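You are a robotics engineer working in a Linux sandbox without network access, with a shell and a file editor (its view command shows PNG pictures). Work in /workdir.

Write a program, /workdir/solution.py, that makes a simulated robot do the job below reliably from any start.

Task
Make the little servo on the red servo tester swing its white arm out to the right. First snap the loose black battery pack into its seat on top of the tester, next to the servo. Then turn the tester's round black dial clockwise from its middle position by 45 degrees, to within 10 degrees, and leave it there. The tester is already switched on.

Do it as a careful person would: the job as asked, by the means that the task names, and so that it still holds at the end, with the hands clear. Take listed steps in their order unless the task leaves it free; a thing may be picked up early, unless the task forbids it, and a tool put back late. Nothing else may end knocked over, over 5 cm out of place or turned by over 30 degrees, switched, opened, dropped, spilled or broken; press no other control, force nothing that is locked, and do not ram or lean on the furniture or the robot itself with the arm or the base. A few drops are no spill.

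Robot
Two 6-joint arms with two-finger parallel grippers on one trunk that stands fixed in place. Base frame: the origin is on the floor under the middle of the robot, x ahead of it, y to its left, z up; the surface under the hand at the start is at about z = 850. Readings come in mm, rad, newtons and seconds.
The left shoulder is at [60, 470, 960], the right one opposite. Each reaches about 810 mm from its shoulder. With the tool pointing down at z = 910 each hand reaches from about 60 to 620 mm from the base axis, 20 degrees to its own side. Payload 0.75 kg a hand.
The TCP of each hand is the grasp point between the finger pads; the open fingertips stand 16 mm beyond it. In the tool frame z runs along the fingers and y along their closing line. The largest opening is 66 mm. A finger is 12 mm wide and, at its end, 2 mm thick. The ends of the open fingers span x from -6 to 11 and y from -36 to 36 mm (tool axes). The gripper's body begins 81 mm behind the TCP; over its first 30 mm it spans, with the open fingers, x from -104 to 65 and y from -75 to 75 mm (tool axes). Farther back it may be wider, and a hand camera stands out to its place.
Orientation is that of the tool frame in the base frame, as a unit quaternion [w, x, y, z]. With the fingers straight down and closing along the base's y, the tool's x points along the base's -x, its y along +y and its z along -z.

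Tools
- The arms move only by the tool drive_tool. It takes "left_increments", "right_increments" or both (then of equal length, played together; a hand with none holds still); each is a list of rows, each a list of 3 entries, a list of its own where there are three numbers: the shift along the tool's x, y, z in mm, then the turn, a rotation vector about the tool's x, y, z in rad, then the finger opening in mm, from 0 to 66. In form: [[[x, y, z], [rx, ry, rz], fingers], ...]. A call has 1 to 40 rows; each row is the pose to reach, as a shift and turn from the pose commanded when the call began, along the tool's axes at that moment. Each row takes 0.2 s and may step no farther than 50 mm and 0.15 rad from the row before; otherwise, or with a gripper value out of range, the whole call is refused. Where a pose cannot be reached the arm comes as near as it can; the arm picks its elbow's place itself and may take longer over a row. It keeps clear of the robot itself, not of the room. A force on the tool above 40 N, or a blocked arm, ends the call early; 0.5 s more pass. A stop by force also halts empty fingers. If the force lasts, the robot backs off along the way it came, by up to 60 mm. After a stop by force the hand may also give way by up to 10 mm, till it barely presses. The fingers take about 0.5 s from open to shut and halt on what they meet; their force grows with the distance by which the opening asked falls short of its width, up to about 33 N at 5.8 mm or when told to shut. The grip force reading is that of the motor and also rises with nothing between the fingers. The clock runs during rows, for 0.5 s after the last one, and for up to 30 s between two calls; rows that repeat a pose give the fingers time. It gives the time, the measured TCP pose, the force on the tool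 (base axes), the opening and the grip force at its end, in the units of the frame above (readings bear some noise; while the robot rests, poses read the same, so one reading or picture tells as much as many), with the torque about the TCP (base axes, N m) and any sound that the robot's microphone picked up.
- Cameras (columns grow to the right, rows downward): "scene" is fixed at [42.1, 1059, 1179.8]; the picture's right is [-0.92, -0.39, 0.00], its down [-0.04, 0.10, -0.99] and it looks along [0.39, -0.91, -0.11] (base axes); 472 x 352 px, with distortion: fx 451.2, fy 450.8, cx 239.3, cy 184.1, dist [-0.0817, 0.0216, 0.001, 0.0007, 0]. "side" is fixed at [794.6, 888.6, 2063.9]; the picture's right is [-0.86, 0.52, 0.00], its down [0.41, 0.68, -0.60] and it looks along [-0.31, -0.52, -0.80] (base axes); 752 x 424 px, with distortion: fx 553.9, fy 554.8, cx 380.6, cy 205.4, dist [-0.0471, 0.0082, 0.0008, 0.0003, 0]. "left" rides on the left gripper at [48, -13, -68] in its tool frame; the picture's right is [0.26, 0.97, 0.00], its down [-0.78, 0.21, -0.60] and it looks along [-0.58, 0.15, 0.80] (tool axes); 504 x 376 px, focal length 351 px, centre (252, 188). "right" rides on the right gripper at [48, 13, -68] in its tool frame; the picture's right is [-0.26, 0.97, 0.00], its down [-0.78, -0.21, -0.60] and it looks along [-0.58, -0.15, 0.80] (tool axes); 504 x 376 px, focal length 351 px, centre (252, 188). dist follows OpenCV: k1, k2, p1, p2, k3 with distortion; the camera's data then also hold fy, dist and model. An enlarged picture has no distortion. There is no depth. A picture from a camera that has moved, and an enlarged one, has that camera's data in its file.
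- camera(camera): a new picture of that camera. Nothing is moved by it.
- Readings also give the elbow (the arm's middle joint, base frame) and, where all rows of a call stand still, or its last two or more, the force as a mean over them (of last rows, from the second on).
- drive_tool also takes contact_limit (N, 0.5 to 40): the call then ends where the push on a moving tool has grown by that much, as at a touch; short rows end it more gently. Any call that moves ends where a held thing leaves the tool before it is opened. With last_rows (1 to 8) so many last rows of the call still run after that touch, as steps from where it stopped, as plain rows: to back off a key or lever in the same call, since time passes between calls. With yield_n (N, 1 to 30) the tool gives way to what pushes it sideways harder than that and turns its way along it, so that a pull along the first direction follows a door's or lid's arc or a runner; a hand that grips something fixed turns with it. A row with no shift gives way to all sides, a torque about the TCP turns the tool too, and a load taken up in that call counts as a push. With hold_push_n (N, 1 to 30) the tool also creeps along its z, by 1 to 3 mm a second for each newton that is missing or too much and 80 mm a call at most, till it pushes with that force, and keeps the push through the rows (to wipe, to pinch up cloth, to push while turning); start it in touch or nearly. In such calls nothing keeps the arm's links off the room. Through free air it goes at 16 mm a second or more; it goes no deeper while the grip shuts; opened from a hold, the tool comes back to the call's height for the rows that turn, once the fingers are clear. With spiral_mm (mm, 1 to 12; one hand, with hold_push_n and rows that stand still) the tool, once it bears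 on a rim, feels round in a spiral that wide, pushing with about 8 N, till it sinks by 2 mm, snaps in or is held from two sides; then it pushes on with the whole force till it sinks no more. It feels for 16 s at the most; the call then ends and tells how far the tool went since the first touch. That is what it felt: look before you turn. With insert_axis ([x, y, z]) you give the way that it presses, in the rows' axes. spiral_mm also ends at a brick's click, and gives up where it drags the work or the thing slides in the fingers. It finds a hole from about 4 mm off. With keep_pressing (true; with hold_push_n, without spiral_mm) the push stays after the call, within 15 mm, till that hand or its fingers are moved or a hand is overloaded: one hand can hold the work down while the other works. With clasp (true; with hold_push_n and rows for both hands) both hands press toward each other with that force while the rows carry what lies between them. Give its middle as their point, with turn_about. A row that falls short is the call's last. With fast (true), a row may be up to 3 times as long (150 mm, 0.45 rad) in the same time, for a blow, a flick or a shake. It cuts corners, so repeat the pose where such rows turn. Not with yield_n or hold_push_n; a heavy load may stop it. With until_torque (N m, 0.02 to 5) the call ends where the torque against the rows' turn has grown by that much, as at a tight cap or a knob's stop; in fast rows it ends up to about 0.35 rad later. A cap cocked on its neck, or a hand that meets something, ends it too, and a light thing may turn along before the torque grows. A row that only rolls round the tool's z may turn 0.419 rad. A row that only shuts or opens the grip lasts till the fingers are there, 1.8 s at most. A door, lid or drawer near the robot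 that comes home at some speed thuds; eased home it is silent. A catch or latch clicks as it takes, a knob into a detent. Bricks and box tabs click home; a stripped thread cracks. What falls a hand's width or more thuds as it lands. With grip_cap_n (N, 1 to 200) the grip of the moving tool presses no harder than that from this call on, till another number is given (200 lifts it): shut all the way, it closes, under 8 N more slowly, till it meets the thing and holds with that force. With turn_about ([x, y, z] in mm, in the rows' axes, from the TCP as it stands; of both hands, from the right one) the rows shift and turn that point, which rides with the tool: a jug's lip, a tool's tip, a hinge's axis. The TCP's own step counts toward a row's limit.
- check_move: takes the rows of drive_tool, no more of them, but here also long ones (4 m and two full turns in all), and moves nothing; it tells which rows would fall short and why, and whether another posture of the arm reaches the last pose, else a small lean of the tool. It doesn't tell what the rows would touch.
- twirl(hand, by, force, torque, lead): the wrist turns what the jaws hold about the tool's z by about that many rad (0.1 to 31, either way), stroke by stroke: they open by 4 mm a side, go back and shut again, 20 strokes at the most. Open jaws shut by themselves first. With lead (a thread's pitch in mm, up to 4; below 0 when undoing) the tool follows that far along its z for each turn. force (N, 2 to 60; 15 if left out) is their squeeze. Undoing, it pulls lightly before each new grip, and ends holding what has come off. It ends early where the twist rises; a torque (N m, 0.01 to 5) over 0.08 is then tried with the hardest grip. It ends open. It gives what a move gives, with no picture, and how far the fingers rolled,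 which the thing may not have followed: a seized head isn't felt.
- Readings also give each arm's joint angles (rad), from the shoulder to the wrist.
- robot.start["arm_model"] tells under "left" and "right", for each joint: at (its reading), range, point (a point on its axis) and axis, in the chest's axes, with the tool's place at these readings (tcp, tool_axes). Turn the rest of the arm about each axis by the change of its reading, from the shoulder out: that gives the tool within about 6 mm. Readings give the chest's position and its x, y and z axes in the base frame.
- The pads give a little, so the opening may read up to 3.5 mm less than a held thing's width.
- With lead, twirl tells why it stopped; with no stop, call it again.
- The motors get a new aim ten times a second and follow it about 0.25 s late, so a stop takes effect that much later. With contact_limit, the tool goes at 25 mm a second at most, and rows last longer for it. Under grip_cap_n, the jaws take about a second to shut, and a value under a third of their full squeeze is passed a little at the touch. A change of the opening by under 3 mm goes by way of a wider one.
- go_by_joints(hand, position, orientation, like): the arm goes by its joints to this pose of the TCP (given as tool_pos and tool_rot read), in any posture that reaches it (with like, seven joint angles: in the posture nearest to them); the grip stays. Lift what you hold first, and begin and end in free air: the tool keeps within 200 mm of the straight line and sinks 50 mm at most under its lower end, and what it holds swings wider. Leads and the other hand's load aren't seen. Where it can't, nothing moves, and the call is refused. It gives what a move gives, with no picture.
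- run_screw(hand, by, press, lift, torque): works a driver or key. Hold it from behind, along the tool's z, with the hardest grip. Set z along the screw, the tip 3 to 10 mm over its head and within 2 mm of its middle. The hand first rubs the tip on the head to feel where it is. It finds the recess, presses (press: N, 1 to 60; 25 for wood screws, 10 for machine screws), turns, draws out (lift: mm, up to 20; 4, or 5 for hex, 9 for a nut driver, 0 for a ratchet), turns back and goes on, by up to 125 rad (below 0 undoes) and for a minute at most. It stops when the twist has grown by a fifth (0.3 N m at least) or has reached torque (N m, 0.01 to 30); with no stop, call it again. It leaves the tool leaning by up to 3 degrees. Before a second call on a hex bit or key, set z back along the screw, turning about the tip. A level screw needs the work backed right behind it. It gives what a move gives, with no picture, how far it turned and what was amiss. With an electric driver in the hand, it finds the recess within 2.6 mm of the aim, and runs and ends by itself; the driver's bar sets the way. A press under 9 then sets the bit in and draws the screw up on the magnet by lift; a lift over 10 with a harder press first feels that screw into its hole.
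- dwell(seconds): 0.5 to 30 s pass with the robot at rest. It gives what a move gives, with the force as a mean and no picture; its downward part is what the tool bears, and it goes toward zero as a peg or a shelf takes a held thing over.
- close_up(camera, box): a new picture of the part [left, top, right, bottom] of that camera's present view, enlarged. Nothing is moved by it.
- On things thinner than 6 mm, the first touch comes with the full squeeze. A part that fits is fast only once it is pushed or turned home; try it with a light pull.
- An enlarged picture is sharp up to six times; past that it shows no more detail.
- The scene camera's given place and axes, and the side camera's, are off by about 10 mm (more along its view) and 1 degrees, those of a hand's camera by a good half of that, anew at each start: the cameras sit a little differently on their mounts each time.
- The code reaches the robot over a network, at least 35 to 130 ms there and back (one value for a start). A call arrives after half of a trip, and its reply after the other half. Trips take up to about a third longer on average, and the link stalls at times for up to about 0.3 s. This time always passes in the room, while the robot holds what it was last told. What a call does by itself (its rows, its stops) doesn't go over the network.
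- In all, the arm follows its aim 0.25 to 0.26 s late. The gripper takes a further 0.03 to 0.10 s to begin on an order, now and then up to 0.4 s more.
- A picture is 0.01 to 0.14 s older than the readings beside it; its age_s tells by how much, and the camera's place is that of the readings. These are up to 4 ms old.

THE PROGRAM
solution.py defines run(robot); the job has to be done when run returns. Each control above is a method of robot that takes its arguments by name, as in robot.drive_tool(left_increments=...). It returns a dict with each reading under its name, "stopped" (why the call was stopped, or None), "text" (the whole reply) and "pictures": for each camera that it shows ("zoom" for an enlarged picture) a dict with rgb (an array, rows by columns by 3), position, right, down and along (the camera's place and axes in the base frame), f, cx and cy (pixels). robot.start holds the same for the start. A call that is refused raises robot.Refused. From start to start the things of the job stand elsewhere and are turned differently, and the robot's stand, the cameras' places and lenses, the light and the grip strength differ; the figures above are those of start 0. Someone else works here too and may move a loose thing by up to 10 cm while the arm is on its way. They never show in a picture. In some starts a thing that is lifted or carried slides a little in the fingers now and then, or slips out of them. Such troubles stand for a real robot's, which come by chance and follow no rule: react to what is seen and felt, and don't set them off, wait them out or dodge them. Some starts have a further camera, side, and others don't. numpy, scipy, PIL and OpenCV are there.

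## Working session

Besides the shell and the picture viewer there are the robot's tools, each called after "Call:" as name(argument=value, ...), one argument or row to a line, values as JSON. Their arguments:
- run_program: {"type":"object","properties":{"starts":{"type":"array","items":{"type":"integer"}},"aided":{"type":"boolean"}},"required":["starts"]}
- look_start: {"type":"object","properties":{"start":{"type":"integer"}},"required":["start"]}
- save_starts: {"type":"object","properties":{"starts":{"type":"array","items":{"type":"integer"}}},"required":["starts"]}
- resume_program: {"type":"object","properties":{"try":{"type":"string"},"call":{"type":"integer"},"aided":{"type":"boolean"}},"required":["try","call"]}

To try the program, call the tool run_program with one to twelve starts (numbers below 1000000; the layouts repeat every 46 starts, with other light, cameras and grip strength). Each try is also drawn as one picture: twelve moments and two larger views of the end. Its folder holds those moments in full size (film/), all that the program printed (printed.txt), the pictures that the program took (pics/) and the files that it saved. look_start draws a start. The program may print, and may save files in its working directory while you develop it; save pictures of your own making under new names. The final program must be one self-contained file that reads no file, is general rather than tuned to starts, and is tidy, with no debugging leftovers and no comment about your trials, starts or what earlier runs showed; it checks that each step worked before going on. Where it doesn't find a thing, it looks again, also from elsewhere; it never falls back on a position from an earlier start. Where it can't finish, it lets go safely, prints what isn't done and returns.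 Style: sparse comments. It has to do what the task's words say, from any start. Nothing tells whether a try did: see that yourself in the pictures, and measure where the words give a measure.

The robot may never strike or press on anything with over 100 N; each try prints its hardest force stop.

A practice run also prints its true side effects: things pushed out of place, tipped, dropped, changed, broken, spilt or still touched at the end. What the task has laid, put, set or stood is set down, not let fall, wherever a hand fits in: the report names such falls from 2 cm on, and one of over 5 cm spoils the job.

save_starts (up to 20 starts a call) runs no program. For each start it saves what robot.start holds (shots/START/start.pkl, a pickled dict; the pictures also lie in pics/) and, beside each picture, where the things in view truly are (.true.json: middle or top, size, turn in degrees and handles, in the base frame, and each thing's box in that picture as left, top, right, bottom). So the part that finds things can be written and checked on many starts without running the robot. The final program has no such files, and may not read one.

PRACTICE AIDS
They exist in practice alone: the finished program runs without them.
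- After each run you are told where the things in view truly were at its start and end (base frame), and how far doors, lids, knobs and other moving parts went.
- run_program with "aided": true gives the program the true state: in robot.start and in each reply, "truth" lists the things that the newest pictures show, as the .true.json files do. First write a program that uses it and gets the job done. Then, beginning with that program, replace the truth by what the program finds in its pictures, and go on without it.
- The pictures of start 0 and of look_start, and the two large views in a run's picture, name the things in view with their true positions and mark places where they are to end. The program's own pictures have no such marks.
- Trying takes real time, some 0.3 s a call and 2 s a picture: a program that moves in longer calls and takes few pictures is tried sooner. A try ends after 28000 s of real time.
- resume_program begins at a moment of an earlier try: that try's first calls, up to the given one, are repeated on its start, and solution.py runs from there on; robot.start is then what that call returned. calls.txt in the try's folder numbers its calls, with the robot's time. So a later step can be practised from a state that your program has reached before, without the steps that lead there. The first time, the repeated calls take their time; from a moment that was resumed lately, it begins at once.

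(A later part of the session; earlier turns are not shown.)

View /workdir/v/a.png

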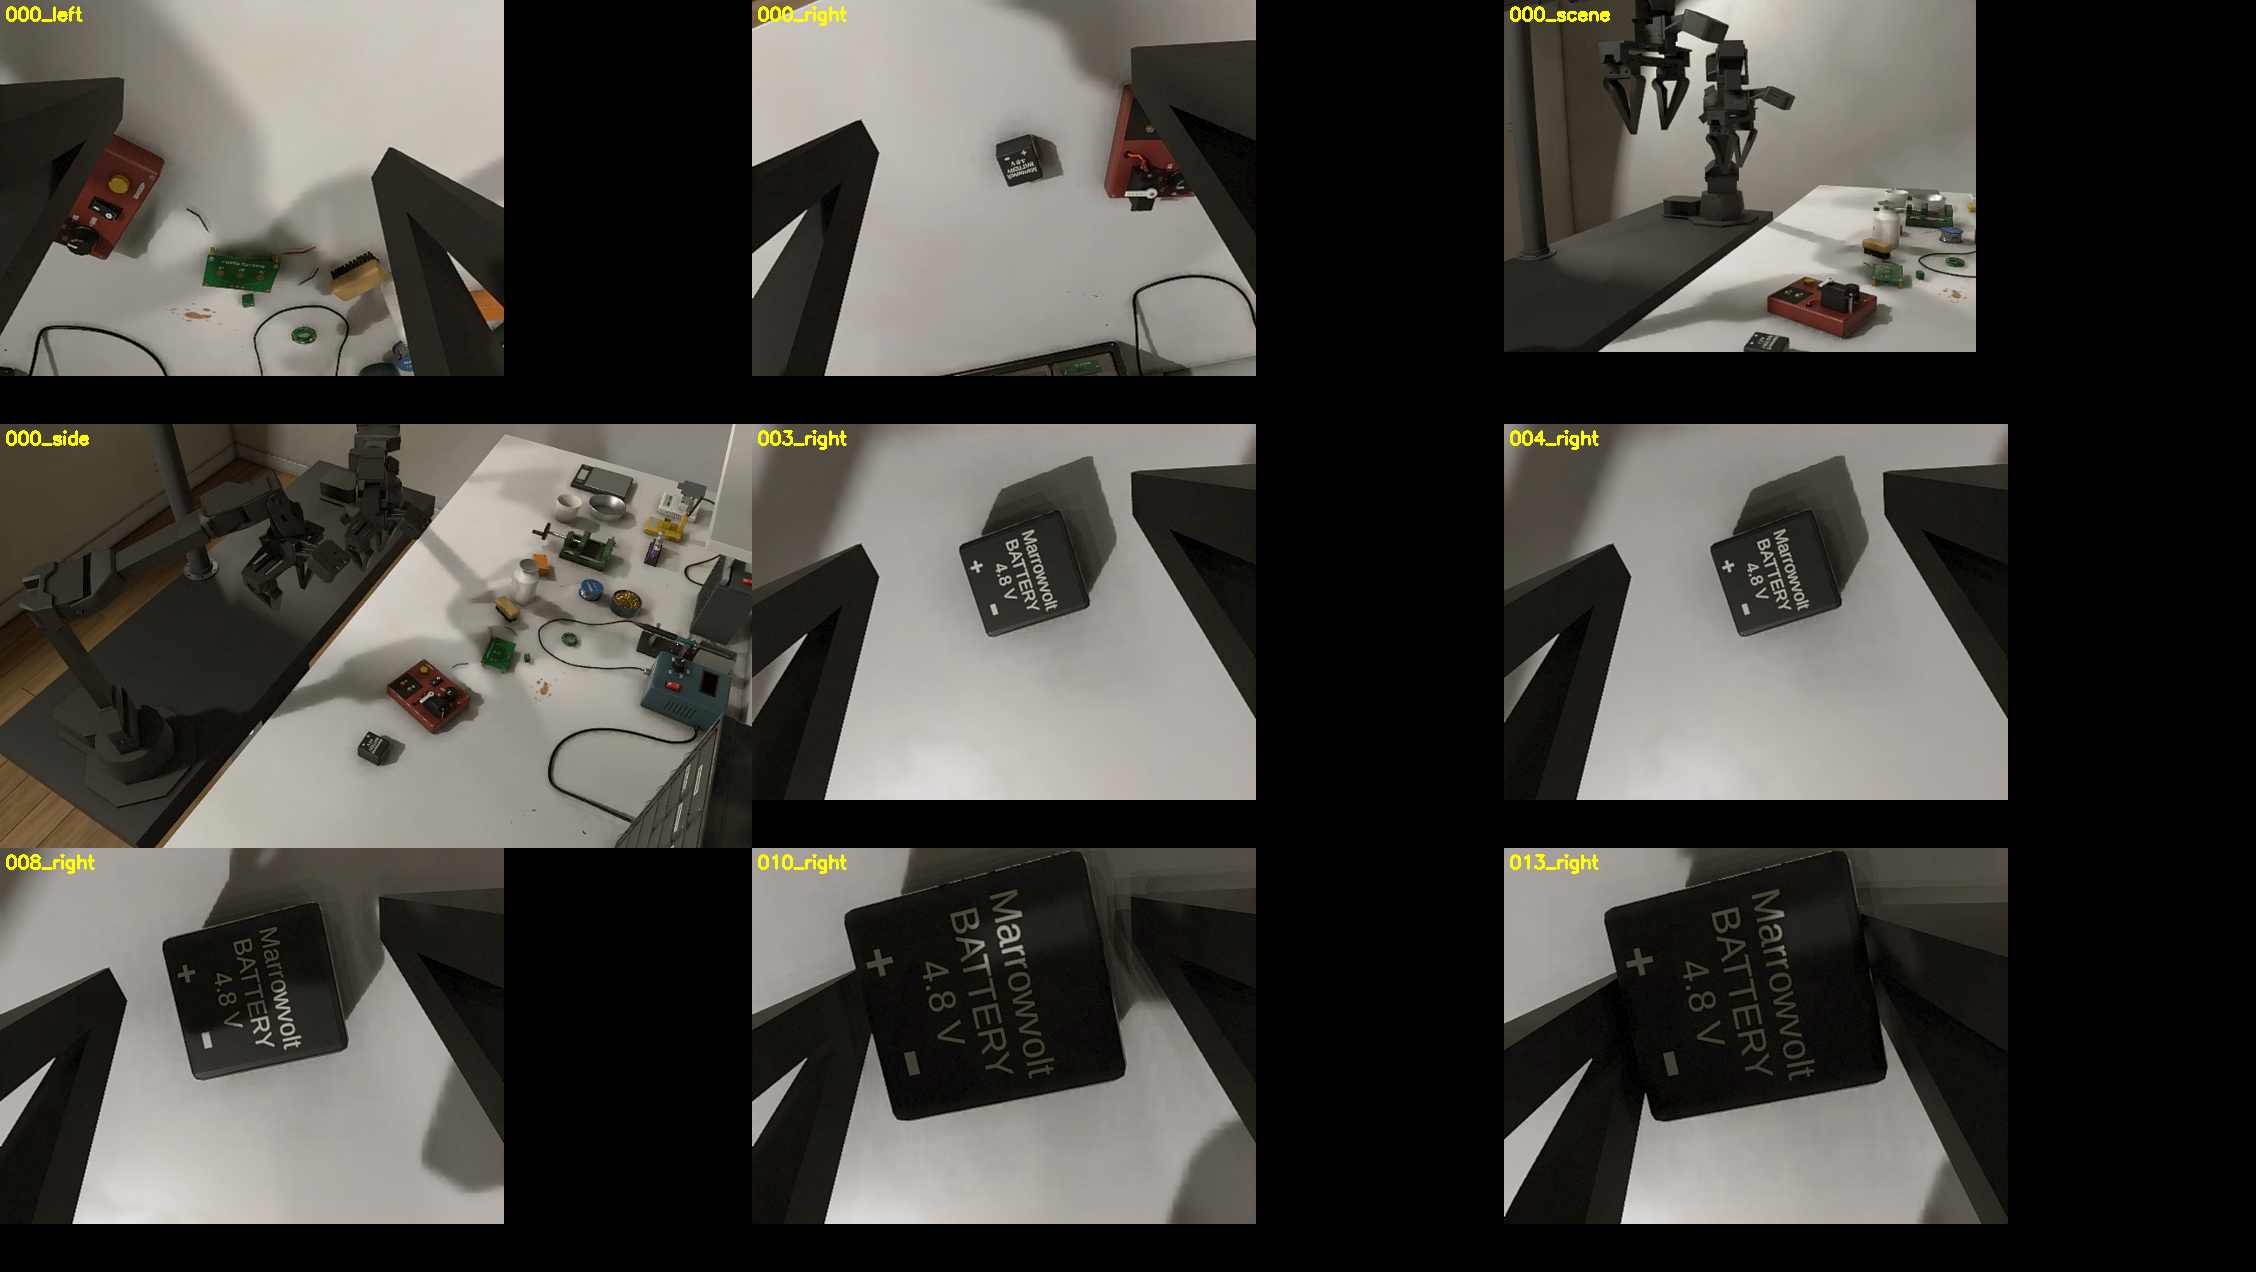

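```bash
cd /workdir && grep -n "LOW\|HIGH\|REACH" old/src1/p1_geom.py | head; python3 - <<'E'
import pickle,numpy as np
for i in range(36):
    s=pickle.load(open(f'shots/{i}/start.pkl','rb'))
    p=s['pictures']
    if i<2: print(p['left'].keys(), [k for k in s if k not in('pictures',)]); print([(j['range']) for j in s['arm_model']['left']['joints']] if 'joints' in s['arm_model']['left'] else s['arm_model']['left'].keys())
    print(i,[(round(p[h]['f']),p[h]['rgb'].shape[:2],p[h].get('dist')) for h in('left','right')],np.round(s['left_tool_pos']),np.round(s['right_tool_pos']),s['left_width'],s['right_width']) if i%3==0 else None
    assert all(p[h].get('dist') is None for h in('left','right'))
E
sed -n 1,12p runs/007_start70/dbg.txt | cut -c1-220; grep -h "#" runs/00[678]*/dbg.txt | cut -c1-260 | sort | uniq | head
```

```text
91:LOW = np.array([-3.054, -1.815, .035, -3.054, -1.832, -3.054])
92:HIGH = np.array([3.054, 1.221, 3.106, 3.054, 2.199, 3.054])
dict_keys(['position', 'right', 'down', 'along', 'f', 'cx', 'cy', 'age_s', 'rgb']) ['stopped', 'text', 'time_s', 'left_tool_pos', 'left_tool_rot', 'left_contact_force', 'left_wrist_torque', 'left_width', 'left_grasp_force', 'left_joint angles', 'left_elbow', 'right_tool_pos', 'right_tool_rot', 'right_contact_force', 'right_wrist_torque', 'right_width', 'right_grasp_force', 'right_joint angles', 'right_elbow', 'chest position', 'chest axes', 'arm_model']
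dict_keys(['at', 'range', 'point', 'axis', 'slides', 'tcp', 'tool_axes'])
0 [(351, (376, 504), None), (351, (376, 504), None)] [ 357.  681. 1056.] [ 297. -194. 1137.] 66.1 66.3
dict_keys(['position', 'right', 'down', 'along', 'f', 'cx', 'cy', 'age_s', 'rgb']) ['stopped', 'text', 'time_s', 'left_tool_pos', 'left_tool_rot', 'left_contact_force', 'left_wrist_torque', 'left_width', 'left_grasp_force', 'left_joint angles', 'left_elbow', 'right_tool_pos', 'right_tool_rot', 'right_contact_force', 'right_wrist_torque', 'right_width', 'right_grasp_force', 'right_joint angles', 'right_elbow', 'chest position', 'chest axes', 'arm_model']
dict_keys(['at', 'range', 'point', 'axis', 'slides', 'tcp', 'tool_axes'])
3 [(351, (376, 504), None), (351, (376, 504), None)] [ 290.   24. 1069.] [ 276. -222. 1153.] 66.2 66.1
6 [(351, (376, 504), None), (351, (376, 504), None)] [ 266.  117. 1070.] [ 308. -176. 1127.] 66.0 66.2
9 [(351, (376, 504), None), (351, (376, 504), None)] [ 314.  164. 1070.] [ 278.  -81. 1070.] 65.9 65.9
12 [(351, (376, 504), None), (351, (376, 504), None)] [ 288.   39. 1068.] [ 336. -249. 1072.] 66.1 65.9
15 [(351, (376, 504), None), (351, (376, 504), None)] [ 289.   27. 1069.] [ 416. -322. 1071.] 66.0 66.2
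18 [(351, (376, 504), None), (351, (376, 504), None)] [ 280.   77. 1092.] [ 330. -257. 1071.] 65.7 66.0
21 [(351, (376, 504), None), (351, (376, 504), None)] [ 268.  112. 1070.] [ 319. -153. 1070.] 66.1 65.8
24 [(351, (376, 504), None), (351, (376, 504), None)] [ 284.   63. 1069.] [ 312. -168. 1092.] 65.9 66.0
27 [(351, (376, 504), None), (351, (376, 504), None)] [ 384.  638. 1054.] [ 322. -308. 1161.] 66.0 66.0
30 [(351, (376, 504), None), (351, (376, 504), None)] [ 282.   68. 1070.] [ 304. -181. 1071.] 66.0 66.1
33 [(351, (376, 504), None), (351, (376, 504), None)] [ 287.   44. 1069.] [ 383. -254. 1070.] 66.2 66.1
[-0.35  0.8   1.95] 0.61029226
pack [ 449.6 -200.7  875.7] r[  2.9  -4.6 -89.7] 0.979580817703822
   settle 1.8 [-1.  4. -1. -0. -1.  1.] [ 1.  1. -3. -3.  2.  4.]
pack [ 447.8 -199.4  876.1] r[  2.   -4.7 -89.4] 0.9513410633831907
   settle 1.7 [ 1.  4. -1. -3. -2.  3.] [-1.  0.  5.  4. -3.  3.]
pack [-0.7 -1.7 -0.4] r[-1.3  0.1 -0.3] 0.9621446826747865
width 47.5 33.1
held [-0.2  0.5 -0.7] r[-1.   0.2 -0.8] 0.9731122567220865
held [ 0.5  0.  -1.8] r[0.9 1.4 0. ] 0.9804596632134042
Traceback (most recent call last):
  File "solution.py", line 555, in run
    try: main(Spy(robot))
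```

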